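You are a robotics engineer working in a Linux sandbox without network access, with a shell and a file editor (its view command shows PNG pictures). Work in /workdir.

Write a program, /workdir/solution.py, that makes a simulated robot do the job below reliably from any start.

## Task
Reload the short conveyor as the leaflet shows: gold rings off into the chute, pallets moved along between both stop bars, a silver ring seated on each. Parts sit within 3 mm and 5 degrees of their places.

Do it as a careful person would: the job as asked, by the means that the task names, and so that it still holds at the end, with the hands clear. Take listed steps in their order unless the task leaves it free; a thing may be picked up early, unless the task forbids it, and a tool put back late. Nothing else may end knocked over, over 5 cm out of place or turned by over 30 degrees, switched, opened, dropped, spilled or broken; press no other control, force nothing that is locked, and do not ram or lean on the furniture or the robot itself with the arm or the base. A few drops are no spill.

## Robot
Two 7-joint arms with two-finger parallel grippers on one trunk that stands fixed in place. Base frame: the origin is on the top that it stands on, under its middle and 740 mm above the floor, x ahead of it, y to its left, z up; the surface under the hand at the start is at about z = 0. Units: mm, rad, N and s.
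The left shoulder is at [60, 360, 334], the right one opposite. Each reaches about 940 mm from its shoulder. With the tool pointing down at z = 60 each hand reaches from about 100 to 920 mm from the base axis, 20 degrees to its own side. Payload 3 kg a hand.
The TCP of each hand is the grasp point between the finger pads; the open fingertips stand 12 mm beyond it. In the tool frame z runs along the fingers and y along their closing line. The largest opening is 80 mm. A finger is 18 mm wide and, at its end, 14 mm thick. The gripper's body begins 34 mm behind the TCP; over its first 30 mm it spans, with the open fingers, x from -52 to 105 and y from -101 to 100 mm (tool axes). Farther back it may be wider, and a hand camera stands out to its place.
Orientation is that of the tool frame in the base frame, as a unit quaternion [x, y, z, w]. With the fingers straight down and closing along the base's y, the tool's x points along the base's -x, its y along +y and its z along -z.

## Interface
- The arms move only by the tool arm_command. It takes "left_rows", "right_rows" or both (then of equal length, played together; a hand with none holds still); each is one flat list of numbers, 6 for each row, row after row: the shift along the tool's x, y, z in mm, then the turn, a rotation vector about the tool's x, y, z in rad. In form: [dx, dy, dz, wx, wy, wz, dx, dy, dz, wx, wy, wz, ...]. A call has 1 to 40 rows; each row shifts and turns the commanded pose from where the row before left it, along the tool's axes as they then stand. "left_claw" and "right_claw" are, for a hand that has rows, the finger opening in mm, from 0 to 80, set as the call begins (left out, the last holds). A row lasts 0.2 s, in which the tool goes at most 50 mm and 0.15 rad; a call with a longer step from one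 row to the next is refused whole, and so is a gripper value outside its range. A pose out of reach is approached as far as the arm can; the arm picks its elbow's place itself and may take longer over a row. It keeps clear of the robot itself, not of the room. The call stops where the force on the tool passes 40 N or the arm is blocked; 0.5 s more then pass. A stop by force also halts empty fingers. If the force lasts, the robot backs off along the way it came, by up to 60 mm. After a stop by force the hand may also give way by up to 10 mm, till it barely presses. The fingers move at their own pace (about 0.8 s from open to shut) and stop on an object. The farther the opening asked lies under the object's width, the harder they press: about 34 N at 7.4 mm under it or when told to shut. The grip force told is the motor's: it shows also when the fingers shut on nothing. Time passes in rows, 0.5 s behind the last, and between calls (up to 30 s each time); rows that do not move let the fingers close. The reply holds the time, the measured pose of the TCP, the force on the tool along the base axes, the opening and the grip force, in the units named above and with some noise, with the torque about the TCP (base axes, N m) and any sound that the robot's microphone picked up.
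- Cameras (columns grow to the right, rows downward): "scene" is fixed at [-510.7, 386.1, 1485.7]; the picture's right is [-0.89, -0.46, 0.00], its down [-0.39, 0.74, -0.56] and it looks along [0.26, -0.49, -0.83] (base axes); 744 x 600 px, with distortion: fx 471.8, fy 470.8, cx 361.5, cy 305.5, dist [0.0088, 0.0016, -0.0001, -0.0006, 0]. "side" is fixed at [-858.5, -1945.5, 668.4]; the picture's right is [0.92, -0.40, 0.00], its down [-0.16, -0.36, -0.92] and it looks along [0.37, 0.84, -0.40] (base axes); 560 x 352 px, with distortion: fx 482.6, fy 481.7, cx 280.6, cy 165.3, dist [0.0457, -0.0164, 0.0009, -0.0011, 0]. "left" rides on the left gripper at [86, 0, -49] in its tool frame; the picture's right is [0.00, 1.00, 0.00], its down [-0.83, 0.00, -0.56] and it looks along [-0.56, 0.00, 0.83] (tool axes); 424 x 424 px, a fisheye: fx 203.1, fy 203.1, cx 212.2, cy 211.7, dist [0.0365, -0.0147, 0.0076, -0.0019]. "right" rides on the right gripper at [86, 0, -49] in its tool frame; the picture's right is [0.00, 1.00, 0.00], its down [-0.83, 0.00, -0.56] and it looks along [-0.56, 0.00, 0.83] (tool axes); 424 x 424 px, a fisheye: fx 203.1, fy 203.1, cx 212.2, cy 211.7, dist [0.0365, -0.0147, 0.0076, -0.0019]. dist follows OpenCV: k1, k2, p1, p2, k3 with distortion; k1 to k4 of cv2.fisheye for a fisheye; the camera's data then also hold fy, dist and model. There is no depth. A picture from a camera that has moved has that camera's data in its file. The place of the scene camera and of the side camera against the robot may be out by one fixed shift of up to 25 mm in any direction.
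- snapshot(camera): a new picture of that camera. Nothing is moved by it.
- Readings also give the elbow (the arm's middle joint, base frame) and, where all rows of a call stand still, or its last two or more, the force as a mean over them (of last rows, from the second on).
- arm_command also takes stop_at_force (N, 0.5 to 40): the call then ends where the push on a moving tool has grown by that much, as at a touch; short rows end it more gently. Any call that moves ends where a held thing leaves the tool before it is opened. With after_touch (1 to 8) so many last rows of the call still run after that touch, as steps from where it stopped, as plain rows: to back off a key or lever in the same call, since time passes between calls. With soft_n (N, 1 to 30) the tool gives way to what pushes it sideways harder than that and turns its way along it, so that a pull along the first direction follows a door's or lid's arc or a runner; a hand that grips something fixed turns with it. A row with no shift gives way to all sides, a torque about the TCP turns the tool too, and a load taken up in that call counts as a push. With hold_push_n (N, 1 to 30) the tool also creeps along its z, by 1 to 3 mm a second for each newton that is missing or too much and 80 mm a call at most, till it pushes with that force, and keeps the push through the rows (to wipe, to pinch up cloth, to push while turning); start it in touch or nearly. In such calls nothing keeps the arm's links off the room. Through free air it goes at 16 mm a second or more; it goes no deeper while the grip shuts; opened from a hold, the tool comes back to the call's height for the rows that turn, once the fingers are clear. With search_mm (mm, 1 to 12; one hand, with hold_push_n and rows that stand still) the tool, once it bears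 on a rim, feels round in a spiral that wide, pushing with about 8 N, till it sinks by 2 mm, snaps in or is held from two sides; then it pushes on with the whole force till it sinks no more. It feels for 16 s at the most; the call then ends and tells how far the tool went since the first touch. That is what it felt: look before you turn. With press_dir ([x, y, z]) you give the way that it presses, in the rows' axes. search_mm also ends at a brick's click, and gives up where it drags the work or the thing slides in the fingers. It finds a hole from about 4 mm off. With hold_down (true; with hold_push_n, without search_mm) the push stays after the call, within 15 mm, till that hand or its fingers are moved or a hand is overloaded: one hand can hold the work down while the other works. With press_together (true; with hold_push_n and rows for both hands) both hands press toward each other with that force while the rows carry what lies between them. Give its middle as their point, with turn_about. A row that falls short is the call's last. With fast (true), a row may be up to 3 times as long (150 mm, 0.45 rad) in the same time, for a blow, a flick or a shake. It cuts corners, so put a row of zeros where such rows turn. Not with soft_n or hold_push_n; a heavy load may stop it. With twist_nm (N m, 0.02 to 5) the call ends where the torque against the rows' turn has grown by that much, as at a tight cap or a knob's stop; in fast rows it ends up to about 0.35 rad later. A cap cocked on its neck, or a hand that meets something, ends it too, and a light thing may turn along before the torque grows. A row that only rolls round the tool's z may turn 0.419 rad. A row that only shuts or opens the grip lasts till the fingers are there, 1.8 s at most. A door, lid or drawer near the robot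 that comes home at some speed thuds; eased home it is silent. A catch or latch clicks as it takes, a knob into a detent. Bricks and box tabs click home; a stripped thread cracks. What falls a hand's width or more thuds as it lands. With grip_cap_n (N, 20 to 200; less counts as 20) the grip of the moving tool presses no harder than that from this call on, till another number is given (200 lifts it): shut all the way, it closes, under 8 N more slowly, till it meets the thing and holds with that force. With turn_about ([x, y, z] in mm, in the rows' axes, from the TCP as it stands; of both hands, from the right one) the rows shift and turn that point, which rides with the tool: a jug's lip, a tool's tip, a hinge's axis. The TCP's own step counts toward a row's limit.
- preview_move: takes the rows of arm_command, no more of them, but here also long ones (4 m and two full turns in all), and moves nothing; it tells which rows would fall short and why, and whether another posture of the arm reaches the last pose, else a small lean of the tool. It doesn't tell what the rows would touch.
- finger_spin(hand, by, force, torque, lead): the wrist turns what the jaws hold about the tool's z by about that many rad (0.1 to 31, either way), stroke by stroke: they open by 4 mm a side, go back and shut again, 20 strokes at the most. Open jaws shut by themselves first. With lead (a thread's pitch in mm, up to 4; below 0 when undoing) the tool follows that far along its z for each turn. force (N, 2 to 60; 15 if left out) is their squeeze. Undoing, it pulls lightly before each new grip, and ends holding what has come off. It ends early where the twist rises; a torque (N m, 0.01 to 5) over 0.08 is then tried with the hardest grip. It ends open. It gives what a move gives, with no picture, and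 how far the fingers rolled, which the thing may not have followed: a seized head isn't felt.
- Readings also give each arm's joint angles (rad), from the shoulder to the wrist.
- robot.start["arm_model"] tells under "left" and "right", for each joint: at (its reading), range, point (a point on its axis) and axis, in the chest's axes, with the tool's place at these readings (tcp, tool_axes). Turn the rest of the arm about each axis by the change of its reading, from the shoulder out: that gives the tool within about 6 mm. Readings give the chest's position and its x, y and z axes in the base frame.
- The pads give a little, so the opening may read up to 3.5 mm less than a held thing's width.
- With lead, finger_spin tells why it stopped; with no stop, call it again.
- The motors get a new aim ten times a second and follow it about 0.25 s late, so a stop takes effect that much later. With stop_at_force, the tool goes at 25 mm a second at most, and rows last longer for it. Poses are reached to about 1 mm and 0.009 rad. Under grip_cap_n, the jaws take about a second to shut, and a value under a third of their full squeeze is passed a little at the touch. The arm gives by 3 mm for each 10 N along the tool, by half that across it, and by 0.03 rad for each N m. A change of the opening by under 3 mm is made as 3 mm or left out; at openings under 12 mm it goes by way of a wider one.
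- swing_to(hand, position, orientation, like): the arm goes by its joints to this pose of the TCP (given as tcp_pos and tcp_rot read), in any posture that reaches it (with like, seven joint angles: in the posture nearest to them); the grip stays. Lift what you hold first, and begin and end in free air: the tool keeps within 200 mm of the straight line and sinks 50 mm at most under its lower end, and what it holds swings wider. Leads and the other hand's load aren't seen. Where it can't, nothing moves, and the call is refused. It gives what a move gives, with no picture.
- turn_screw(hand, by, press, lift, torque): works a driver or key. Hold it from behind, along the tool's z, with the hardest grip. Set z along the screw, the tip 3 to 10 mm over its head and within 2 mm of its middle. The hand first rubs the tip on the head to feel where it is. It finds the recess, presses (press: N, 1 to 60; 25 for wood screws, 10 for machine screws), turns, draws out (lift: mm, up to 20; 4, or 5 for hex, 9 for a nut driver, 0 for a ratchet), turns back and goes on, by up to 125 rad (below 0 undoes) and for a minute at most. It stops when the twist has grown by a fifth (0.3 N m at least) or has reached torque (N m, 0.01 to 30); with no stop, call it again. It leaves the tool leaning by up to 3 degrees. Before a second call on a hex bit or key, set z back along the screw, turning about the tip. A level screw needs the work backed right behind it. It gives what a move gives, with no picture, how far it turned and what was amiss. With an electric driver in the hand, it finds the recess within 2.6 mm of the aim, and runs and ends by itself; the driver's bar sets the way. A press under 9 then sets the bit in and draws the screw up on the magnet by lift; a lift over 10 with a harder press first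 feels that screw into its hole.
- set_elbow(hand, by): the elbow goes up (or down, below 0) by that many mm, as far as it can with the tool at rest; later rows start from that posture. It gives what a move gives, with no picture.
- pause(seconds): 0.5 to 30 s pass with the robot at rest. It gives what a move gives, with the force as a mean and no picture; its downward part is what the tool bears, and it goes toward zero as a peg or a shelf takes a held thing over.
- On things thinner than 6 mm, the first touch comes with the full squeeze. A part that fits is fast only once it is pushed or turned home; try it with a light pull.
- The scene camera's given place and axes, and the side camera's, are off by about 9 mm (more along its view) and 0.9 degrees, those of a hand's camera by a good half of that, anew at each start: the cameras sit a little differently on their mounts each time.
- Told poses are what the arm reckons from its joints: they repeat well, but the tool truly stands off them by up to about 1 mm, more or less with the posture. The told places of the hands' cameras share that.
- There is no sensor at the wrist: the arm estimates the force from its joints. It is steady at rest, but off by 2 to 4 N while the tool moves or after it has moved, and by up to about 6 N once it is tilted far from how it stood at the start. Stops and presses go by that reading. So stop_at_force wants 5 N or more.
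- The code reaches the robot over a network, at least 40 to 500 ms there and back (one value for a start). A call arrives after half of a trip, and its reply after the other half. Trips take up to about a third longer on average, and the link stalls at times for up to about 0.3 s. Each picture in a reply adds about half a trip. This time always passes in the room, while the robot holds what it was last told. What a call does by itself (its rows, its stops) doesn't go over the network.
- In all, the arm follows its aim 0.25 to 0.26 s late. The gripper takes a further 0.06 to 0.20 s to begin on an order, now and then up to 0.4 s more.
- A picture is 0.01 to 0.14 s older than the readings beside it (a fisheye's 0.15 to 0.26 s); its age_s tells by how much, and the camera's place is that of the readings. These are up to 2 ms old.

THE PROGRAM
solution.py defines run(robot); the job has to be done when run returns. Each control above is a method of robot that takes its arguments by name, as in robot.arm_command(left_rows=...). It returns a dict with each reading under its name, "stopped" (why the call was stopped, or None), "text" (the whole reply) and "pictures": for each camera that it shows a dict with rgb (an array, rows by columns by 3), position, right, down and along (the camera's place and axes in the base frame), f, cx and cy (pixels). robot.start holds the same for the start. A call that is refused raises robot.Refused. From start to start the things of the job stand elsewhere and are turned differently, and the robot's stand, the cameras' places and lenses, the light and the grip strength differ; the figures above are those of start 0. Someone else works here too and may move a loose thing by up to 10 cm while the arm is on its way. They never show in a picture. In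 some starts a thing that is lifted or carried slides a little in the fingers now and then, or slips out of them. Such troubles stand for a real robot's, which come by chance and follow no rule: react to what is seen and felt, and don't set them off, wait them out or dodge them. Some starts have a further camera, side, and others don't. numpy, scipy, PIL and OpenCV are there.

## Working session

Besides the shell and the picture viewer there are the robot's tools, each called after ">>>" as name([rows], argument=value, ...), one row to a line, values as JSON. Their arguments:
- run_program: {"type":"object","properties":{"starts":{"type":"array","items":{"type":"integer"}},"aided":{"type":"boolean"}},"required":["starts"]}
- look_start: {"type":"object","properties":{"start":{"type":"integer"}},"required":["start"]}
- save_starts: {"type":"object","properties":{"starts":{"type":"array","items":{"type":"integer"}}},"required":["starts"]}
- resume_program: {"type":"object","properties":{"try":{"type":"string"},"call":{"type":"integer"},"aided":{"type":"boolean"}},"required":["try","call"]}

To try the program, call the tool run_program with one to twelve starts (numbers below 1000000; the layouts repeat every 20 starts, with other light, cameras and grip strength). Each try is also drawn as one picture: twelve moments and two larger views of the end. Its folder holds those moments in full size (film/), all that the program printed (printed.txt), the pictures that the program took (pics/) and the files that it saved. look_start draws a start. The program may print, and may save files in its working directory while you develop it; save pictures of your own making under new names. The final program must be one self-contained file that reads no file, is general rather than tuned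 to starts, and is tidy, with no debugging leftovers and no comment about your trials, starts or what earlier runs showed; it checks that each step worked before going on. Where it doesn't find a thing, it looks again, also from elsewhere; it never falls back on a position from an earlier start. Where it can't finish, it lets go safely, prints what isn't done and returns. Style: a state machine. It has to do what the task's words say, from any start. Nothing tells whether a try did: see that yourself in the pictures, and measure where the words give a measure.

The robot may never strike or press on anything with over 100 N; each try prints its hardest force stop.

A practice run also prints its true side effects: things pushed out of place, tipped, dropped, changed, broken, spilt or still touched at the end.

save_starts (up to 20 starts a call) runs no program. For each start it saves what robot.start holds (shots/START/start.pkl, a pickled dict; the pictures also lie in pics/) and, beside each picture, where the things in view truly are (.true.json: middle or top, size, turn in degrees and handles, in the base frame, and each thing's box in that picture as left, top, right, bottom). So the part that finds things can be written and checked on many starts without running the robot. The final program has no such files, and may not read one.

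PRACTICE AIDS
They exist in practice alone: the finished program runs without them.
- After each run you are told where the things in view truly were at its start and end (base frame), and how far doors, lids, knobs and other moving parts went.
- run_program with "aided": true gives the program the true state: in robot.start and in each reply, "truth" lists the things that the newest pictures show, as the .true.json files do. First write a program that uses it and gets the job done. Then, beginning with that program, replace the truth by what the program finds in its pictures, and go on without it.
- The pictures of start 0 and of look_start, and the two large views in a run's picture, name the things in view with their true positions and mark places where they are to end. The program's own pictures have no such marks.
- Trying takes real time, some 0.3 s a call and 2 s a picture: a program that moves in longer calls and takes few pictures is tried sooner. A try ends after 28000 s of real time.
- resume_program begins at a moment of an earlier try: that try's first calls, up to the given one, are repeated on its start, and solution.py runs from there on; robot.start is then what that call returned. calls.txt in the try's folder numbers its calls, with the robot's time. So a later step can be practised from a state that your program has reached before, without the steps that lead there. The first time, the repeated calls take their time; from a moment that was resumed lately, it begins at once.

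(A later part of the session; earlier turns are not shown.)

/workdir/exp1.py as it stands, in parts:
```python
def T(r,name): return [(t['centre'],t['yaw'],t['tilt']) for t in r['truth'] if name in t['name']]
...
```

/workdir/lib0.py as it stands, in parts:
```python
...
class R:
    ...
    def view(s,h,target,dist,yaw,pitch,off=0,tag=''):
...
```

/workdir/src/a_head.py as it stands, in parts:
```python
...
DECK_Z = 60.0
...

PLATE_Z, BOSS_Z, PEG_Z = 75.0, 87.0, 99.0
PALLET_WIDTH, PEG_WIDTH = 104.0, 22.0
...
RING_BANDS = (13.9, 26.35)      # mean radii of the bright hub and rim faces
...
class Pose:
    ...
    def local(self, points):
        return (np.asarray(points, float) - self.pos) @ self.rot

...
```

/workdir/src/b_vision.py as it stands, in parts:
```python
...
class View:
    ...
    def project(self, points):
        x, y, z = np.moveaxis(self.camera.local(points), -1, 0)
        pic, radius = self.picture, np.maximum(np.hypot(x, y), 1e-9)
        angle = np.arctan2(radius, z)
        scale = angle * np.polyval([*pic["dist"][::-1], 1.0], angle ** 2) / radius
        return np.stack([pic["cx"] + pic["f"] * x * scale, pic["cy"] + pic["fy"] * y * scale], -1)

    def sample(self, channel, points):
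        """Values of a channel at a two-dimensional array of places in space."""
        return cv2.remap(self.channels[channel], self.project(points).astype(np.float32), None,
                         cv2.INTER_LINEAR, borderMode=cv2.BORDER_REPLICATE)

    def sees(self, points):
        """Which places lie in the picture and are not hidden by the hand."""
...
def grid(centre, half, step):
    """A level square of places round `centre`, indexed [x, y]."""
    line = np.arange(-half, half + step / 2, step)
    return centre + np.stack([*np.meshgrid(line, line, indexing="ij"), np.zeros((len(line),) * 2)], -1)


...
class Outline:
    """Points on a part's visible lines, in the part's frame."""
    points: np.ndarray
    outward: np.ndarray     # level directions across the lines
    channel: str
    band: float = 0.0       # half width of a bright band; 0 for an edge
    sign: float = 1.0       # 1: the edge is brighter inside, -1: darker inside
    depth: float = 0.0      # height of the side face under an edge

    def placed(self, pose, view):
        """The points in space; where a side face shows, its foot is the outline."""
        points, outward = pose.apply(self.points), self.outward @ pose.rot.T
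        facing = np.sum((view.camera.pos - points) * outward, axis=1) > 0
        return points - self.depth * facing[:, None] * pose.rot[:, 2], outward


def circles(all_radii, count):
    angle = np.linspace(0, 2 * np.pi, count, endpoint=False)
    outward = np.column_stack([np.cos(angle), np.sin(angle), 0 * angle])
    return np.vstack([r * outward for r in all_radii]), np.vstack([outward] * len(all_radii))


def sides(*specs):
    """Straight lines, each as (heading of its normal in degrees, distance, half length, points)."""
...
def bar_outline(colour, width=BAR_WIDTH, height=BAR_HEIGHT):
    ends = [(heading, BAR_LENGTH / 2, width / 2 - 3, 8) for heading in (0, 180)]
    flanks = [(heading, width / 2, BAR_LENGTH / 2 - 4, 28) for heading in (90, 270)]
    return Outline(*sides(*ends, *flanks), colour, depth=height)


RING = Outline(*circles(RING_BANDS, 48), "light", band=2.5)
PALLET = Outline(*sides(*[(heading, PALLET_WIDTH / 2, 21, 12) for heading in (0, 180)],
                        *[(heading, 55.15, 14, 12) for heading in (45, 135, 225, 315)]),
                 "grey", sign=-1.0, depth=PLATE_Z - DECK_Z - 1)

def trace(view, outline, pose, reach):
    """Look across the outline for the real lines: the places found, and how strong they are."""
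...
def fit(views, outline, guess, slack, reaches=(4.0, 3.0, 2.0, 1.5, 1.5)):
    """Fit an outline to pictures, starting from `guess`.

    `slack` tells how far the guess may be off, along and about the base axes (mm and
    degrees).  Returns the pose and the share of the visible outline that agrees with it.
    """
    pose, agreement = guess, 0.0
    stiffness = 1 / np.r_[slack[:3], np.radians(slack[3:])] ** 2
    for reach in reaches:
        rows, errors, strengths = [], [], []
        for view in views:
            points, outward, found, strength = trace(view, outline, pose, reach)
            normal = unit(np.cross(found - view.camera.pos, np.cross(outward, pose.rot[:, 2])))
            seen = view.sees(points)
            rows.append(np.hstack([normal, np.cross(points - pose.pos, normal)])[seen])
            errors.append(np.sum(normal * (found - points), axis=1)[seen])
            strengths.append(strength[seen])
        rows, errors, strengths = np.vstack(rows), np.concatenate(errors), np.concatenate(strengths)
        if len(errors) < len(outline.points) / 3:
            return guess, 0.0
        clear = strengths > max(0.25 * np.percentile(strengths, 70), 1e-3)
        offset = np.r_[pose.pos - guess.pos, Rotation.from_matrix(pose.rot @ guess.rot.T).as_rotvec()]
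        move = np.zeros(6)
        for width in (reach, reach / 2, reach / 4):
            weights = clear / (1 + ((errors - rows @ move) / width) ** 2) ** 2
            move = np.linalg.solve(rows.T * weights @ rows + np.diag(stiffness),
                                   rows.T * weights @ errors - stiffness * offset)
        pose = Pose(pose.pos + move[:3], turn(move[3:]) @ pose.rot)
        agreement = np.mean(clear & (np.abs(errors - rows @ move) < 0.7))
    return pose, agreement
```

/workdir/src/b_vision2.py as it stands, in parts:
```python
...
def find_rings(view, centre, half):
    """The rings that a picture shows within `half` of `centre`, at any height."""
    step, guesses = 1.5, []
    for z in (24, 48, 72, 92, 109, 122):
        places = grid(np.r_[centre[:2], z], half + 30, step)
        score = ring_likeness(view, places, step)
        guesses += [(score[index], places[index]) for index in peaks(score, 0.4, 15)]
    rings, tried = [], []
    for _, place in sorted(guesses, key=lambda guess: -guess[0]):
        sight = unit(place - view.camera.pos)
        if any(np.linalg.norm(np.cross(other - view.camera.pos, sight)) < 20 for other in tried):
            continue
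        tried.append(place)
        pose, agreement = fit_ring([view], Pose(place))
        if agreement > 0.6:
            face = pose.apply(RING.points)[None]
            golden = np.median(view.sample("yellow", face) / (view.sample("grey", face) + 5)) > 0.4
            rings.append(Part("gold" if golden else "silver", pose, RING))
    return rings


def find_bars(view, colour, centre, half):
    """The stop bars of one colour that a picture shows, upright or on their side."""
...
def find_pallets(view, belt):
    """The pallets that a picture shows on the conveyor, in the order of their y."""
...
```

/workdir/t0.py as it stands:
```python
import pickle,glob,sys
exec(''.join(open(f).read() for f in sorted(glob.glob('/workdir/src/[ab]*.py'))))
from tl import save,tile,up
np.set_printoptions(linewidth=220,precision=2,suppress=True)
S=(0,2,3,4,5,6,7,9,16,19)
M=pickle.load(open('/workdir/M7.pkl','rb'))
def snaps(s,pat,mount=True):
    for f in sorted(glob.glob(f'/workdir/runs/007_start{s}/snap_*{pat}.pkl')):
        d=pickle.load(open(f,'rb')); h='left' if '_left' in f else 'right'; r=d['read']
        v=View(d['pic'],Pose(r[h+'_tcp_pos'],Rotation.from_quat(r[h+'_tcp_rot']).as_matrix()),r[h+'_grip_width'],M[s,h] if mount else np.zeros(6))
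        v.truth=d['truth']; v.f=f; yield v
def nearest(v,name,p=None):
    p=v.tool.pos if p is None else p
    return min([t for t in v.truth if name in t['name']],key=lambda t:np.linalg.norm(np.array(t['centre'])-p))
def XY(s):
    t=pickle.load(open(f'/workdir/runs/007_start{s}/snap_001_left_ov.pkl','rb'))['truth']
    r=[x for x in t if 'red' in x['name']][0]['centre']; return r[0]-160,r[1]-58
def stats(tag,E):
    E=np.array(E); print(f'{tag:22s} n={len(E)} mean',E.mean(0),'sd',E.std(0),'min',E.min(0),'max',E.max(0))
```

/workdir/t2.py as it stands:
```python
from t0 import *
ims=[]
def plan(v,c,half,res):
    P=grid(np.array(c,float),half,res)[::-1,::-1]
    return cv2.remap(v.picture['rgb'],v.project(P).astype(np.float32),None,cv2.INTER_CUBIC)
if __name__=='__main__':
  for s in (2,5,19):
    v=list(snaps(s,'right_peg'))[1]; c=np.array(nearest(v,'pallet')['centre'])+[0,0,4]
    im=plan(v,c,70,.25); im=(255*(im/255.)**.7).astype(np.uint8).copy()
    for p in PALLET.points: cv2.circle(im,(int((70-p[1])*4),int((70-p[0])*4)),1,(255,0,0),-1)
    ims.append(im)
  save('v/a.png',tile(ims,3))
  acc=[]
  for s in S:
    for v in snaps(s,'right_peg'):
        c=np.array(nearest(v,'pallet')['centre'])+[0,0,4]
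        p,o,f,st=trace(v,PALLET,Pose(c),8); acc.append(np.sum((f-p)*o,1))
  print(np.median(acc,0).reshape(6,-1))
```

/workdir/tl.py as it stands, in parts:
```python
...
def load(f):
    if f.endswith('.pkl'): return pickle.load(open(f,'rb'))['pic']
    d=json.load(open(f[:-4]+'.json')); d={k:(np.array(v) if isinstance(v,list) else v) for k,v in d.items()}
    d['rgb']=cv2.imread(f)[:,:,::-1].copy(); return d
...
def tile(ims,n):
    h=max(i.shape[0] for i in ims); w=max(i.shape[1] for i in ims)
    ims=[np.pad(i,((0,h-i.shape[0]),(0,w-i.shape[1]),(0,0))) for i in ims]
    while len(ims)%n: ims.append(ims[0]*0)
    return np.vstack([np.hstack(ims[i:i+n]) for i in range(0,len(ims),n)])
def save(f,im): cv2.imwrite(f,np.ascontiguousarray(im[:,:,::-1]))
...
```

```bash
cd /workdir && cat > t4.py <<'EOF'
from t0 import *
import time,collections
E=collections.defaultdict(list); T=collections.defaultdict(list)
for s in S:
    X,Y=XY(s); belt=Pose([X,Y,0]); known={}
    for v in snaps(s,''):
        tag=v.f.split('snap_')[1][:-4]
        if 'held' in tag or 'cal' in tag: continue
        c=v.camera.pos+[30,0,0]; half=220 if 'ov' in tag else 140
        t=time.time(); parts=find_rings(v,c,half); T['ring'].append(time.time()-t)
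        t=time.time(); parts+=find_bars(v,'red',c,half)+find_bars(v,'yellow',c,half); T['bar'].append(time.time()-t)
        t=time.time(); parts+=find_pallets(v,belt); T['pal'].append(time.time()-t)
        used=set()
        for p in parts:
            tr=[t for t in v.truth if p.kind in t['name']]
            t=min(tr,key=lambda t:np.linalg.norm(np.array(t['centre'])-p.pose.pos)) if tr else None
            top=t and np.r_[t['centre'][:2],75 if p.kind=='pallet' else t['foot_top_z'][1]]
            if t is None or np.linalg.norm(top-p.pose.pos)>7: print('FALSE',s,tag,p.kind,p.pose.pos-[X,Y,0],round(p.pose.tilt),t and top-p.pose.pos,'off',p.pose.pos-v.camera.pos)
            if t is not None: used.add(id(t))
            if t and np.linalg.norm(top-p.pose.pos)<=7:
                off=np.linalg.norm((top-v.camera.pos)[:2])
                E[p.kind+(' near' if off<70 else ' far')].append([*(p.pose.pos-top),p.pose.tilt])
        for t in v.truth:
            k=t['name'].split()[0]
            if (k in('gold','silver','red','yellow') or 'pallet' in t['name']) and id(t) not in used:
                top=np.r_[t['centre'][:2],t['foot_top_z'][1]]; d=top-v.camera.pos
                if np.hypot(*d[:2])<-d[2]*.75 and v.sees(top+[[25,0,0],[-25,0,0],[0,25,0],[0,-25,0]]).all(): print('MISS',s,tag,t['name'],d,t['tilt'])
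for k in sorted(E): stats(k,E[k])
print({k:round(np.mean(v),3) for k,v in T.items()})
EOF
python t4.py > t4.out; grep -c FALSE t4.out; grep -c MISS t4.out; grep -v -e FALSE -e MISS t4.out; grep FALSE t4.out | head -30; grep MISS t4.out | head -20
```

```text
44
28
gold far               n=97 mean [-0.23  0.05  0.81  0.05] sd [1.03 1.13 1.56 0.03] min [-3.5  -1.84 -3.17  0.  ] max [2.08 4.33 5.22 0.21]
gold near              n=90 mean [-0.59  0.06  0.1   0.02] sd [0.82 0.92 1.18 0.01] min [-2.74 -1.89 -2.76  0.  ] max [1.03 2.42 3.44 0.04]
pallet far             n=263 mean [0.23 0.09 0.   0.  ] sd [1.22 1.63 0.   0.  ] min [-4.81 -4.03  0.    0.  ] max [5.17 6.13 0.   0.  ]
pallet near            n=115 mean [-0. -0.  0.  0.] sd [0.72 0.78 0.   0.  ] min [-2.31 -2.57  0.    0.  ] max [1.49 1.96 0.   0.  ]
red far                n=18 mean [-0.18 -0.53 -2.47  1.07] sd [0.88 1.04 1.55 0.98] min [-1.82 -1.9  -5.23  0.02] max [0.97 2.12 0.25 3.29]
red near               n=19 mean [-0.05  0.04 -1.28  0.82] sd [0.84 0.47 1.2  0.57] min [-1.5  -0.62 -2.88  0.15] max [1.71 0.79 1.12 2.12]
silver far             n=133 mean [-0.26  0.14 -1.45  0.04] sd [0.89 1.01 1.44 0.03] min [-2.29 -5.03 -6.28  0.  ] max [1.97 2.37 4.49 0.14]
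silver near            n=66 mean [-0.3   0.07 -1.91  0.19] sd [1.08 0.6  1.29 1.39] min [-2.6  -1.43 -4.97  0.  ] max [ 1.87  1.22  0.1  11.44]
yellow far             n=14 mean [ 0.29  1.66 -3.37  2.61] sd [0.84 1.12 1.23 1.07] min [-1.45 -1.06 -5.6   0.07] max [ 1.47  2.96 -1.09  4.12]
yellow near            n=19 mean [ 0.1   0.44 -1.41  0.72] sd [0.77 1.26 0.86 0.43] min [-1.33 -0.75 -2.61  0.03] max [ 1.38  5.38 -0.04  1.45]
{'ring': np.float64(0.176), 'bar': np.float64(0.123), 'pal': np.float64(0.076)}
FALSE 0 019_left_g red [166.08  55.44  34.69] 1 [-6.08  2.56  7.31] off [ 221.56  -60.18 -206.64]
FALSE 0 024_right_bar yellow [158.91 -13.43   2.5 ] 0 [ 1.09 15.43 39.5 ] off [  54.36  -73.25 -174.04]
FALSE 0 027_right_bar silver [  55.29 -361.87  122.49] 0 [105.71 -17.13 -96.49] off [ 110.73  -18.59 -103.14]
FALSE 0 036_right_peg silver [  56.25 -334.    125.98] 0 [104.75 -45.   -99.98] off [ 111.54  -49.03 -109.26]
FALSE 0 037_right_s red [  -9.93 -336.11   53.41] 0 [ 9.93 -8.89 30.59] off [-116.04   41.46 -121.74]
FALSE 0 046_right_peg yellow [ 4.28 14.29 60.44] 1 [ -0.28 -17.29  15.56] off [  58.97   89.9  -175.49]
FALSE 0 050_right_done yellow [ 3.68  6.48 73.83] 1 [ 0.32 -9.48  2.17] off [  59.96   71.38 -171.41]
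FALSE 2 032_right_bar red [157.4  72.5  -4.7] 1 [  2.6 -14.5  46.7] off [  45.92   63.8  -188.54]
FALSE 2 036_right_peg silver [  63.16 -335.73  129.41] 0 [  97.84   38.73 -103.41] off [ 111.38  -55.43 -113.85]
FALSE 2 036_right_peg silver [  58.03 -241.94  129.98] 0 [  97.97   34.94 -103.98] off [ 106.26   38.35 -113.27]
FALSE 2 040_right_done silver [  58.91 -244.3   133.8 ] 0 [-58.91 -48.7  -24.8 ] off [ 106.44   41.09 -119.26]
FALSE 2 041_right_peg silver [  58.3  -191.48  129.48] 0 [ -58.3  -101.52  -20.48] off [ 106.54  -16.09 -113.47]
FALSE 2 041_right_peg silver [  60.41 -238.28  129.4 ] 0 [-60.41 -54.72 -20.4 ] off [ 108.65  -62.9  -113.55]
FALSE 3 024_right_bar yellow [158.92 -11.18   3.49] 0 [ 1.08 13.18 38.51] off [  51.46  -68.07 -170.65]
FALSE 3 037_right_s red [  -6.44 -354.6    56.02] 0 [ 6.44  9.6  27.98] off [-101.03  -52.95 -118.61]
FALSE 3 050_right_done yellow [ 1.81 43.51 35.76] 0 [  1.19 -25.51  40.24] off [  54.73  105.3  -209.58]
FALSE 4 001_left_ov silver [ -0.4  114.29 109.14] 0 [ 127.4  -278.29  -83.14] off [-118.13 -201.1  -212.07]
FALSE 4 001_left_ov yellow [158.27 -19.15  22.42] 0 [ 1.73 21.15 19.58] off [  40.53 -334.54 -298.79]
FALSE 5 001_left_ov silver [  0.18 116.13 109.6 ] 0 [ 133.82 -285.13  -83.6 ] off [-117.75 -200.51 -222.62]
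FALSE 5 024_right_bar yellow [157.42 -12.96  -1.6 ] 0 [ 2.58 14.96 43.6 ] off [  51.88  -77.19 -188.71]
FALSE 5 027_right_bar silver [  45.31 -344.16  126.2 ] 0 [  92.69   -4.84 -100.2 ] off [  99.17   -5.2  -110.01]
FALSE 6 001_left_ov silver [  0.46 116.27 110.1 ] 0 [ 149.54 -216.27  -84.1 ] off [-114.37 -150.68 -219.96]
FALSE 6 024_right_bar yellow [157.95 -12.75  -3.89] 0 [ 2.05 14.75 45.89] off [  51.03  -68.17 -192.91]
FALSE 6 050_right_done yellow [-1.49 13.71 73.12] 3 [  0.49 -11.71   2.88] off [  52.33   76.84 -186.6 ]
FALSE 7 024_right_bar yellow [159.29 -13.15   3.55] 1 [ 0.71 15.15 38.45] off [  53.12  -74.32 -175.34]
FALSE 7 035_right_bar yellow [ 0.05 11.62 71.93] 3 [ 0.95 -6.62  4.07] off [  55.09   21.26 -167.96]
FALSE 7 036_right_peg silver [ 146.69 -177.74   42.74] 0 [ 19.31   7.74 -16.74] off [ 200.94  105.08 -196.57]
FALSE 7 040_right_done silver [ 149.14 -176.28   41.52] 0 [ 16.86   6.28 -15.52] off [ 202.29   98.25 -207.88]
FALSE 7 042_right_s red [  -4.94 -357.95   65.46] 0 [ 4.94 12.95 18.54] off [-106.16 -102.51 -114.24]
FALSE 7 046_right_peg yellow [ 0.25 42.61 22.83] 1 [  0.75 -37.61  53.17] off [  55.41  117.26 -216.35]
MISS 0 001_left_ov small pallet [ -64.32   67.37 -233.33] 0
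MISS 0 031_left_push small pallet [  53.77  -96.23 -151.13] 0
MISS 2 046_right_peg yellow stop bar [  47.89   59.02 -159.8 ] 0
MISS 2 050_right_done yellow stop bar [  46.     63.21 -169.09] 0
MISS 3 001_left_ov small pallet [ -66.86 -146.35 -225.43] 0
MISS 3 031_left_push small pallet [  54.24  -88.88 -144.33] 0
MISS 3 040_right_done red stop bar [  54.09  -71.35 -161.13] 0
MISS 5 045_right_done small pallet [  53.25   98.46 -156.71] 0
MISS 5 046_right_peg yellow stop bar [  53.24   59.15 -161.99] 0
MISS 6 036_right_peg red stop bar [  53.12  -55.9  -165.62] 0
MISS 7 031_left_push small pallet [  58.97  -92.83 -156.99] 0
MISS 7 040_right_done red stop bar [  53.15  -70.47 -165.4 ] 0
MISS 7 045_right_done small pallet [  54.06   -1.68 -150.41] 0
MISS 9 001_left_ov small pallet [ -70.4  -140.87 -226.51] 0
MISS 9 031_left_push small pallet [  49.47  -85.4  -146.98] 0
MISS 9 036_right_peg small pallet [  57.75   12.48 -135.96] 0
MISS 9 036_right_peg red stop bar [  59.75  -59.52 -150.96] 0
MISS 9 040_right_done small pallet [  59.54   -0.92 -146.64] 0
MISS 9 040_right_done red stop bar [  61.54  -72.92 -161.64] 0
MISS 9 041_right_peg small pallet [  57.54   11.26 -136.75] 0
```

```bash
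cd /workdir && cat > t5.py <<'EOF'
from t2 import *
ims=[]
for s,pat in ((9,'036_right_peg'),(7,'045_right_done'),(0,'031_left_push'),(3,'001_left_ov')):
    v=list(snaps(s,pat[1:]))[0]; X,Y=XY(s); belt=Pose([X,Y,0])
    track = np.arange(-345.0, 346.0, 2.0); contrast=[]
    for y in track:
        points, outward = PALLET.placed(belt @ Pose([0, y, PLATE_Z]), v)
        inner, outer = v.sample("light", np.stack([points - 5 * outward, points + 5 * outward]))
        seen = v.sees(points)
        contrast.append(np.percentile((outer - inner)[seen], 25) if seen.mean() > 0.5 else 0.0)
    c=gaussian_filter1d(contrast,1.5); k=find_peaks(c,height=.1,distance=45)[0]
    print(s,track[k],c[k],[fit([v], PALLET, belt@Pose([0,y,75]), (3, 5, 0.5, 0.01, 0.01, 3), (6, 4, 2, 1.5))[1] for y in track[k]],[t['centre'][1]-Y for t in v.truth if 'pallet' in t['name']])
    ims.append(v.picture['rgb'][::-1,::-1])
save('v/a.png',tile(ims,4))
EOF
python t5.py
```

```text
9 [-273. -171.  -65.] [0.56 0.56 0.34] [np.float64(0.4722222222222222), np.float64(0.3492063492063492), np.float64(0.5333333333333333)] [-273.0, -169.0, -63.0]
7 [-273. -173.  -69.] [0.35 0.85 0.62] [np.float64(0.5714285714285714), np.float64(0.5277777777777778), np.float64(0.5806451612903226)] [-277.0, -173.0, -67.0]
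0 [-171.  -67.] [0.76 0.87] [np.float64(0.55), np.float64(0.9104477611940298)] [-277.0, -173.0, -67.0]
3 [121. 229. 335.] [0.59 0.51 0.33] [np.float64(0.2361111111111111), np.float64(0.4305555555555556), np.float64(0.6527777777777778)] [115.0, 225.0, 335.0]
```

View /workdir/v/a.png

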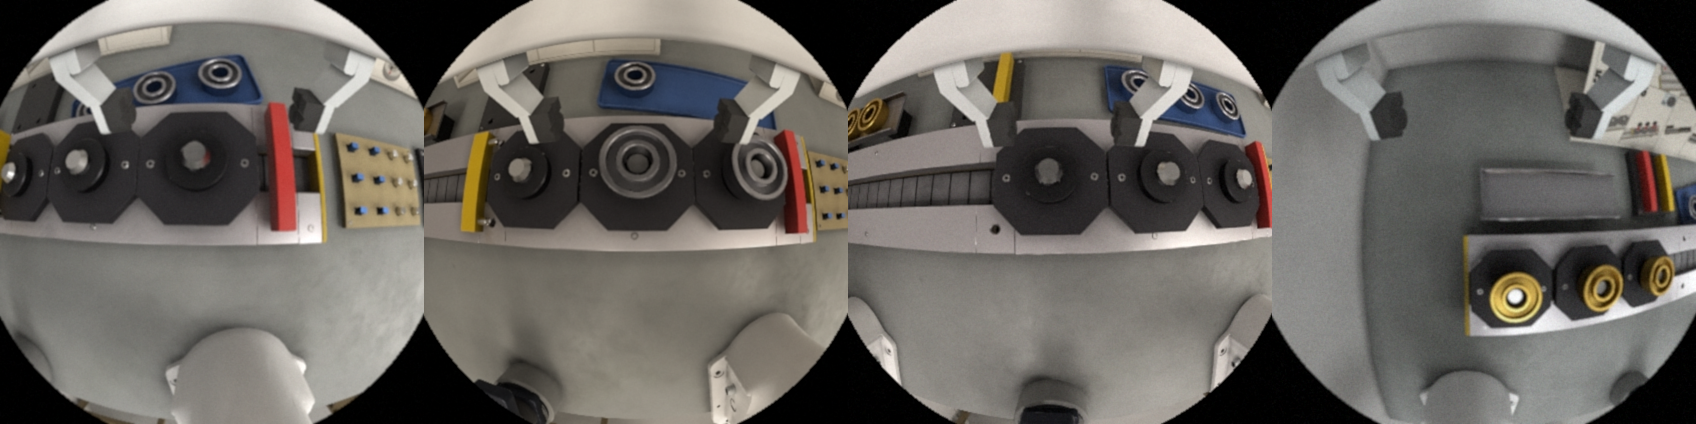

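```bash
cd /workdir && cat > t6.py <<'EOF'
from t0 import *
V=[v for s in S for pat in('_peg','_done','_push','left_ov') for v in snaps(s,pat)]
for depth in (4,6,8,10,12,14):
    PALLET.depth=depth; E=[]
    for v in V:
        for t in v.truth:
            if 'pallet' in t['name']:
                c=np.r_[t['centre'][:2],74]
                if 70<abs(c[1]-v.camera.pos[1])<150:
                    p,a=fit([v],PALLET,Pose(c),(3,5,3,.01,.01,3)); d=p.pos-c; d[1]*=np.sign(c[1]-v.camera.pos[1]); E.append([*d,a])
    stats(str(depth),E)
EOF
python t6.py
```

```text
4                      n=128 mean [-0.27 -0.44 -0.31  0.67] sd [0.9  1.17 1.49 0.11] min [-2.92 -5.09 -4.33  0.42] max [2.07 1.88 3.49 0.92]
6                      n=128 mean [-0.29 -0.51 -0.3   0.74] sd [0.83 0.96 1.45 0.12] min [-3.46 -3.97 -2.85  0.42] max [1.91 1.94 3.56 0.98]
8                      n=128 mean [-0.17 -0.21 -0.38  0.83] sd [0.84 0.75 1.3  0.11] min [-4.66 -2.64 -2.75  0.54] max [1.76 1.95 2.9  0.98]
10                     n=128 mean [-0.    0.23 -0.52  0.85] sd [0.85 0.71 1.17 0.11] min [-4.62 -1.6  -2.65  0.53] max [1.95 1.89 3.06 1.  ]
12                     n=128 mean [ 0.16  0.68 -0.62  0.85] sd [0.89 0.73 1.02 0.11] min [-4.97 -1.25 -2.43  0.56] max [2.21 2.58 2.74 1.  ]
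14                     n=128 mean [ 0.3   1.07 -0.7   0.82] sd [0.95 0.83 0.97 0.11] min [-5.25 -0.93 -2.76  0.52] max [2.43 3.48 2.24 1.  ]
```

```bash
cd /workdir && python - <<'EOF'
s=open('src/b_vision.py').read()
s=s.replace('''    channel: str
    band''','''    split: int              # the points before and from this index must each agree with a picture
    channel: str
    band''')
s=s.replace("return Outline(*sides(*ends, *flanks), colour, depth=height)","return Outline(*sides(*ends, *flanks), 16, colour, depth=height)")
s=s.replace('RING = Outline(*circles(RING_BANDS, 48), "light"','RING = Outline(*circles(RING_BANDS, 48), 48, "light"')
s=s.replace('''"grey", sign=-1.0, depth=PLATE_Z - DECK_Z - 1)''','''24, "grey", sign=-1.0, depth=10.0)''')
s=s.replace('''        rows, errors, strengths = [], [], []
''','''        rows, errors, strengths, groups = [], [], [], []
''')
s=s.replace('''            strengths.append(strength[seen])
        rows, errors, strengths = np.vstack(rows), np.concatenate(errors), np.concatenate(strengths)
        if len(errors) < len(outline.points) / 3:
''','''            strengths.append(strength[seen])
            groups.append(np.flatnonzero(seen) < outline.split)
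        rows, errors, strengths, groups = map(np.concatenate, (rows, errors, strengths, groups))
        if len(errors) < len(outline.points) / 3 or groups.all() or not groups.any():
''')
s=s.replace('''        agreement = np.mean(clear & (np.abs(errors - rows @ move) < 0.7))
''','''        agrees = clear & (np.abs(errors - rows @ move) < 0.9)
        agreement = min(agrees[groups].mean(), agrees[~groups].mean())
''')
open('src/b_vision.py','w').write(s)
s=open('src/b_vision2.py').read()
s=s.replace('''golden = np.median(view.sample("yellow", face) / (view.sample("grey", face) + 5)) > 0.4''','''golden = np.percentile(view.sample("yellow", face) / (view.sample("grey", face) + 5), 70) > 0.35''')
s=s.replace("(3, 5, 0.5, 0.01, 0.01, 3)","(3, 5, 1.5, 0.01, 0.01, 3)")
open('src/b_vision2.py','w').write(s)
s=open('src/a_head.py').read()
s=s.replace("PLATE_Z, BOSS_Z, PEG_Z = 75.0","PLATE_Z, BOSS_Z, PEG_Z = 74.0")
open('src/a_head.py','w').write(s)
EOF
sed -i 's/75 if p.kind/74 if p.kind/' t4.py; python t4.py > t4.out; grep -c FALSE t4.out; grep -c MISS t4.out; grep -v -e FALSE -e MISS t4.out; grep FALSE t4.out | grep -v -e yellow -e red | head -30; grep MISS t4.out | grep -v bar| head -20
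cat > t7.py <<'EOF'
from t2 import *
ims=[]
for s in S:
    X,Y=XY(s); v=list(snaps(s,'_ch'))[1]
    P=grid(np.array([X+125,Y+330,60.]),70,.45)[::-1,::-1]
    im=cv2.remap(v.picture['rgb'],v.project(P).astype(np.float32),None,cv2.INTER_CUBIC)
    ims.append((255*(im/255.)**.7).astype(np.uint8))
save('v/a.png',tile(ims,5))
EOF
python t7.py
```

```text
31
25
gold far               n=98 mean [-0.23  0.06  0.81  0.05] sd [1.02 1.13 1.55 0.03] min [-3.5  -1.84 -3.17  0.  ] max [2.08 4.33 5.22 0.21]
gold near              n=90 mean [-0.59  0.06  0.1   0.02] sd [0.82 0.92 1.18 0.01] min [-2.74 -1.89 -2.76  0.  ] max [1.03 2.42 3.44 0.04]
pallet far             n=299 mean [-0.01  0.02  0.    0.  ] sd [1.09 0.99 0.   0.  ] min [-5.61 -2.82  0.    0.  ] max [6.36 4.71 0.   0.  ]
pallet near            n=123 mean [0.13 0.03 0.   0.  ] sd [0.71 0.74 0.   0.  ] min [-2.79 -2.    0.    0.  ] max [1.56 1.89 0.   0.  ]
red far                n=10 mean [-0.33 -0.51 -3.07  1.46] sd [1.03 1.18 1.71 1.06] min [-1.82 -1.9  -5.23  0.42] max [0.97 2.12 0.25 3.29]
red near               n=19 mean [-0.05  0.04 -1.28  0.82] sd [0.84 0.47 1.2  0.57] min [-1.5  -0.62 -2.88  0.15] max [1.71 0.79 1.12 2.12]
silver far             n=132 mean [-0.26  0.14 -1.44  0.04] sd [0.89 1.01 1.44 0.03] min [-2.29 -5.03 -6.28  0.  ] max [1.97 2.37 4.49 0.14]
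silver near            n=66 mean [-0.3   0.07 -1.91  0.19] sd [1.08 0.6  1.29 1.39] min [-2.6  -1.43 -4.97  0.  ] max [ 1.87  1.22  0.1  11.44]
yellow far             n=11 mean [ 0.3   1.9  -3.54  2.83] sd [0.71 1.13 1.29 0.89] min [-0.57 -1.06 -5.6   1.06] max [ 1.47  2.96 -1.09  4.12]
yellow near            n=19 mean [ 0.1   0.44 -1.41  0.72] sd [0.77 1.26 0.86 0.43] min [-1.33 -0.75 -2.61  0.03] max [ 1.38  5.38 -0.04  1.45]
{'ring': np.float64(0.181), 'bar': np.float64(0.136), 'pal': np.float64(0.077)}
FALSE 2 032_right_bar pallet [  5.72 -75.23  74.  ] 0 [-4.72 -5.77  0.  ] off [-105.76  -83.93 -109.84]
FALSE 4 001_left_ov silver [ -0.4  114.29 109.14] 0 [ 127.4  -278.29  -83.14] off [-118.13 -201.1  -212.07]
FALSE 6 001_left_ov silver [  0.46 116.27 110.1 ] 0 [ 149.54 -216.27  -84.1 ] off [-114.37 -150.68 -219.96]
FALSE 7 036_right_peg silver [ 146.69 -177.74   42.74] 0 [ 19.31   7.74 -16.74] off [ 200.94  105.08 -196.57]
FALSE 7 040_right_done silver [ 149.14 -176.28   41.52] 0 [ 16.86   6.28 -15.52] off [ 202.29   98.25 -207.88]
FALSE 9 041_right_peg silver [ 110.87 -119.78   18.91] 0 [-3.87 -1.22  7.09] off [ 169.41   60.48 -216.84]
FALSE 9 046_right_peg silver [ 110.81 -121.22   18.34] 0 [-3.81  0.22  7.66] off [ 170.35  -44.04 -217.91]
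FALSE 16 036_right_peg silver [ 148.29 -290.12   45.53] 10 [ 16.71  -1.88 -19.53] off [ 201.91   -3.97 -202.99]
MISS 2 001_left_ov small pallet [-124.55  -90.47 -229.19] 0
MISS 2 001_left_ov small pallet [-124.55   19.53 -229.19] 0
MISS 9 001_left_ov small pallet [ -70.4  -140.87 -226.51] 0
MISS 16 002_right_ov silver hub ring [  98.11 -122.35 -312.22] 0
MISS 16 045_right_done small pallet [  53.61 -103.95 -159.12] 0
```

View /workdir/v/a.png

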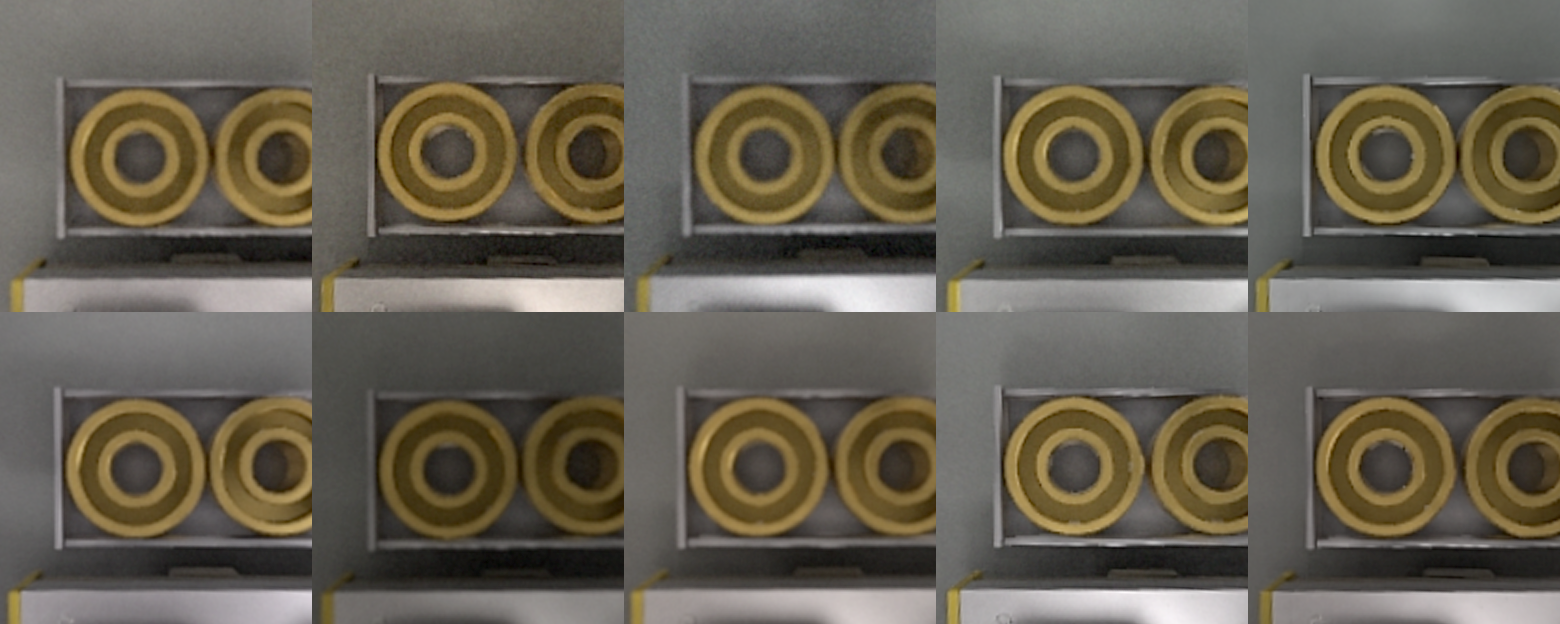

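```bash
cd /workdir && cat > t8.py <<'EOF'
from t0 import *
pts,out=sides((0,33.5,90,30),(180,33.5,90,30),(90,106.5,28,12)); pts[60:,2]=5
CH=Outline(pts,out,60,'light',band=1.5)
E=[];F=[]
for s in S:
    X,Y=XY(s)
    for v in snaps(s,'_ch'):
        g=Pose([X+125,Y+265,60])
        p,o,f,st=trace(v,CH,g,3); d=np.sum((f-p)*o,1); seen=v.sees(p)
        E.append([np.median(d[a:b][seen[a:b]]) for a,b in((0,30),(30,60),(60,72))])
        q,a=fit([v],CH,g,(2,2,.5,.01,.01,.3))
        rings=find_rings(v,v.camera.pos,100); 
        for r in rings:
            t=np.array(nearest(v,'gold',r.pose.pos)['centre'])
            if abs(t[2]-61)<2: F.append([*(q.pos-g.pos),q.yaw,a,*(q.local(r.pose.pos)-(t-g.pos))[:2]])
stats('offs',E); stats('fit',F)
G={'gold':[],'silver':[]}
for s in S:
    for v in snaps(s,''):
        for t in v.truth:
            k=t['name'].split()[0]
            if k in G and 'hub' in t['name']:
                c=np.array(t['centre'])+[0,0,11]; d=c-v.camera.pos
                face=(c+circles((14,18,20,22,26),48)[0])[None]
                if np.hypot(*d[:2])<-d[2]*1.2 and v.sees(face).mean()>.6:
                    sh=(v.sample("yellow", face) / (v.sample("grey", face) + 5))[v.sees(face)]
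                    G[k].append(np.percentile(sh,[50,70,85]))
for k in G: stats(k,G[k])
EOF
python t8.py
```

```text
offs                   n=30 mean [-0.07  0.57  0.46] sd [0.61 0.53 0.92] min [-1.58 -0.7  -1.4 ] max [1.12 1.92 2.19]
fit                    n=60 mean [-0.43  0.59  0.15  0.04  0.81  0.21 -0.31] sd [0.54 0.83 0.1  0.07 0.07 0.38 0.83] min [-1.53 -1.29 -0.07 -0.07  0.63 -0.68 -1.68] max [0.83 2.04 0.32 0.23 0.95 0.87 1.58]
gold                   n=315 mean [0.81 0.94 1.07] sd [0.07 0.1  0.12] min [0.36 0.58 0.71] max [0.94 1.17 1.28]
silver                 n=516 mean [0.01 0.02 0.02] sd [0.05 0.05 0.06] min [-0.05 -0.04 -0.03] max [0.56 0.67 0.69]
```

```bash
cd /workdir && python - <<'EOF'
import json,glob,numpy as np
for s in range(20):
    T={}
    for f in glob.glob(f'shots/{s}/pics/*.true.json'):
        for t in json.load(open(f))['things']: T[(t['name'],tuple(t['centre']))]=t
    T=list(T.values())
    red=[t for t in T if 'red' in t['name']][0]['centre']; o=np.array([red[0]-160,red[1]-58,0])
    lf=[((np.array(t['centre'])-o)[:2].astype(int).tolist(),t['yaw']) for t in T if 'leaflet' in t['name']]
    sv=sorted([(np.array(t['centre'])-o)[:2].astype(int).tolist() for t in T if 'silver' in t['name']],key=lambda p:p[1])
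    print(s,o[:2],lf,sv)
EOF
```

```text
0 [308.  60.] [([340, -15], -91.0)] [[161, -379], [163, -289], [166, -199]]
1 [308.  60.] [([334, 0], -90.0)] [[150, -366], [148, -276], [147, -186]]
2 [258.  10.] [([340, -15], -91.0)] [[165, -386], [161, -297], [156, -207]]
3 [308. -40.] [([334, 0], -90.0)] [[147, -300], [130, -212], [112, -124]]
4 [258.  10.] [([338, -38], -89.0)] [[143, -343], [135, -253], [127, -164]]
5 [258.  10.] [([332, -11], -90.0)] [[138, -349], [136, -259], [134, -169]]
6 [258.  60.] [([335, -7], -91.0)] [[146, -280], [148, -190], [150, -100]]
7 [308.  10.] [([334, 0], -90.0)] [[146, -349], [156, -259], [166, -170]]
8 [308. -40.] [([342, 12], -89.0)] [[159, -263], [149, -173], [138, -84]]
9 [308. -40.] [([341, 0], -90.0)] [[150, -296], [128, -209], [107, -121]]
10 [308.  60.] [([334, 0], -90.0)] [[162, -368], [162, -278], [161, -188]]
11 [258.  60.] [([342, -19], -90.0)] [[140, -377], [148, -287], [155, -197]]
12 [308. -40.] [([334, 0], -90.0)] [[141, -257], [126, -168], [111, -79]]
13 [258.  10.] [([332, 5], -90.0)] [[146, -336], [134, -247], [122, -158]]
14 [258. -40.] [([333, 27], -90.0)] [[162, -260], [164, -170], [166, -80]]
15 [258.  10.] [([335, 52], -92.0)] [[144, -348], [143, -258], [142, -168]]
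16 [308. -40.] [([334, 0], -90.0)] [[167, -382], [165, -292], [163, -202]]
17 [308.  10.] [([334, -24], -89.0)] [[167, -368], [168, -278], [169, -188]]
18 [308. -40.] [([334, -17], -90.0)] [[129, -359], [143, -270], [156, -181]]
19 [258.  10.] [([336, -31], -89.0)] [[109, -397], [130, -309], [151, -222]]
```

```bash
cd /workdir && cat runs/00*/printed.txt | grep -o 'stopped in row.*' | sed 's/\[\].*//; s/::.*//; s/[0-9.]\+/N/g' | sort | uniq -c | sort -rn | cut -c1-260; sed -n 20,26p runs/008_start3/calls.txt | cut -c1-200; grep -h -B3 -A2 "left the tool" runs/007*/printed.txt | cut -c1-250; python -c "
import pickle; d=pickle.load(open('runs/007_start0/snap_012_left_held.pkl','rb')); print({k:v for k,v in d['read'].items() if k not in('truth','text')})"
```

```text
     54 stopped in row N (right hand): the force on the tool changed by as much as was asked; the commanded pose now lies on the row's line, as far along as the tool got 
     44 stopped in row N (left hand): the force on the tool changed by as much as was asked; the commanded pose now lies on the row's line, as far along as the tool got 
      5 stopped in row N (right hand): the force on the tool changed by as much as was asked; the commanded pose now lies on the row's line, as far along as the tool got
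      3 stopped in row N (right hand): it sank and bears again, or is held from two sides; the commanded pose is now the measured one 
      3 stopped in row N (left hand): the force on the tool changed by as much as was asked; the commanded pose now lies on the row's line, as far along as the tool got
      2 stopped in row N (right hand): the held thing left the tool; the commanded pose is now the measured one 
      1 stopped in row N (left hand): it sank and bears again, or is held from two sides; the commanded pose is now the measured one 
20 22.9 s snapshot
21 23.0 s snapshot
22 23.8 s arm_command
23 26.0 s arm_command
24 27.4 s arm_command
25 27.5 s snapshot
26 27.5 s snapshot
go right [418.  68. 100.] -> [416.1  68.3 100.1] aerr [-0.     0.004  0.006] F [-0.4, 1.6, -0.9] w 40.0 None [] t 98.2
go right [418.  68.  38.] -> [416.1  68.   37.2] aerr [0.001 0.004 0.004] F [0.9, 2.0, 1.6] w 40.0 None [] t 99.9
claw 0 16.0 22.4 [0.5, 1.6, 2.1] [416.0, 67.9, 37.1] 101.6
go right [418.  68.  70.] -> [416.2  68.5  68.6] aerr [0.001 0.004 0.004] F [-0.7, 0.0, -2.3] w 0.0 stopped in row 7 (right hand): the held thing left the tool; the commanded pose is now the measured one [] t 103.5
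HELD red [  1.8  -0.5 -44.6] (-89.0, 0) 0.0
go right [418.  68. 130.] -> [417.7  67.9 130.4] aerr [0. 0. 0.] F [0.7, 2.5, -2.9] w 0.0 None [] t 104.8
--
go right [ 385. -154.  100.] -> [ 384.9 -154.7  100.2] aerr [-0.002 -0.002 -0.001] F [-1.0, 0.1, -0.5] w 72.0 None [] t 184.9
go right [ 385. -154.   27.] -> [ 385.2 -153.6   26.4] aerr [-0.002  0.    -0.001] F [-0.4, 1.8, -1.6] w 72.0 None [] t 186.3
claw 0 57.3 35.9 [0.6, 1.1, -1.0] [385.0, -154.2, 27.1] 187.7
go right [ 385. -154.  145.] -> [ 384.3 -154.2  144.8] aerr [-0.001 -0.006 -0.004] F [1.3, 1.0, -1.3] w 0.0 stopped in row 3 (right hand): the held thing left the tool; the commanded pose is now the measured one [] t 189.0
HELD silver [   5.7   12.2 -129.8] (176.0, 0) 0.0
go right [258. -67. 145.] -> [259.  -67.8 144.9] aerr [0.    0.002 0.002] F [-0.2, 0.7, -1.2] w 0.0 None [] t 191.3
{'stopped': None, 'time': 48.7, 'left_tcp_pos': [309.0, 399.2, 145.1], 'left_tcp_rot': [-0.002, 0.97, 0.0, -0.242], 'left_force': [0.9, 0.8, -5.0], 'left_wrist_torque': [-0.01, 0.41, -0.33], 'left_grip_width': 56.6, 'left_finger_force': 34.6, 'left_joint angles': [-0.056, -0.234, -0.07, 2.852, -0.086, 1.011, -0.054], 'left_elbow': [66.0, 365.9, 661.1], 'right_tcp_pos': [429.6, -299.9, 249.6], 'right_tcp_rot': [0.0, 0.971, 0.0, -0.24], 'right_force': [-0.5, 2.0, 0.1], 'right_wrist_torque': [-0.12, 0.05, 0.1], 'right_grip_width': 80.0, 'right_finger_force': 0.1, 'right_joint angles': [0.169, -0.117, -0.038, 2.386, 0.059, 1.354, 0.105], 'right_elbow': [104.9, -356.0, 658.1], "left joints allow a turn about the tool's z of": [3.665, -2.094], 'chest position': [-0.2, 0.0, 334.0], 'chest axes': [[1.0, 0.0, 0.0], [0.0, 1.0, 0.0], [0.0, 0.0, 1.0]]}
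```

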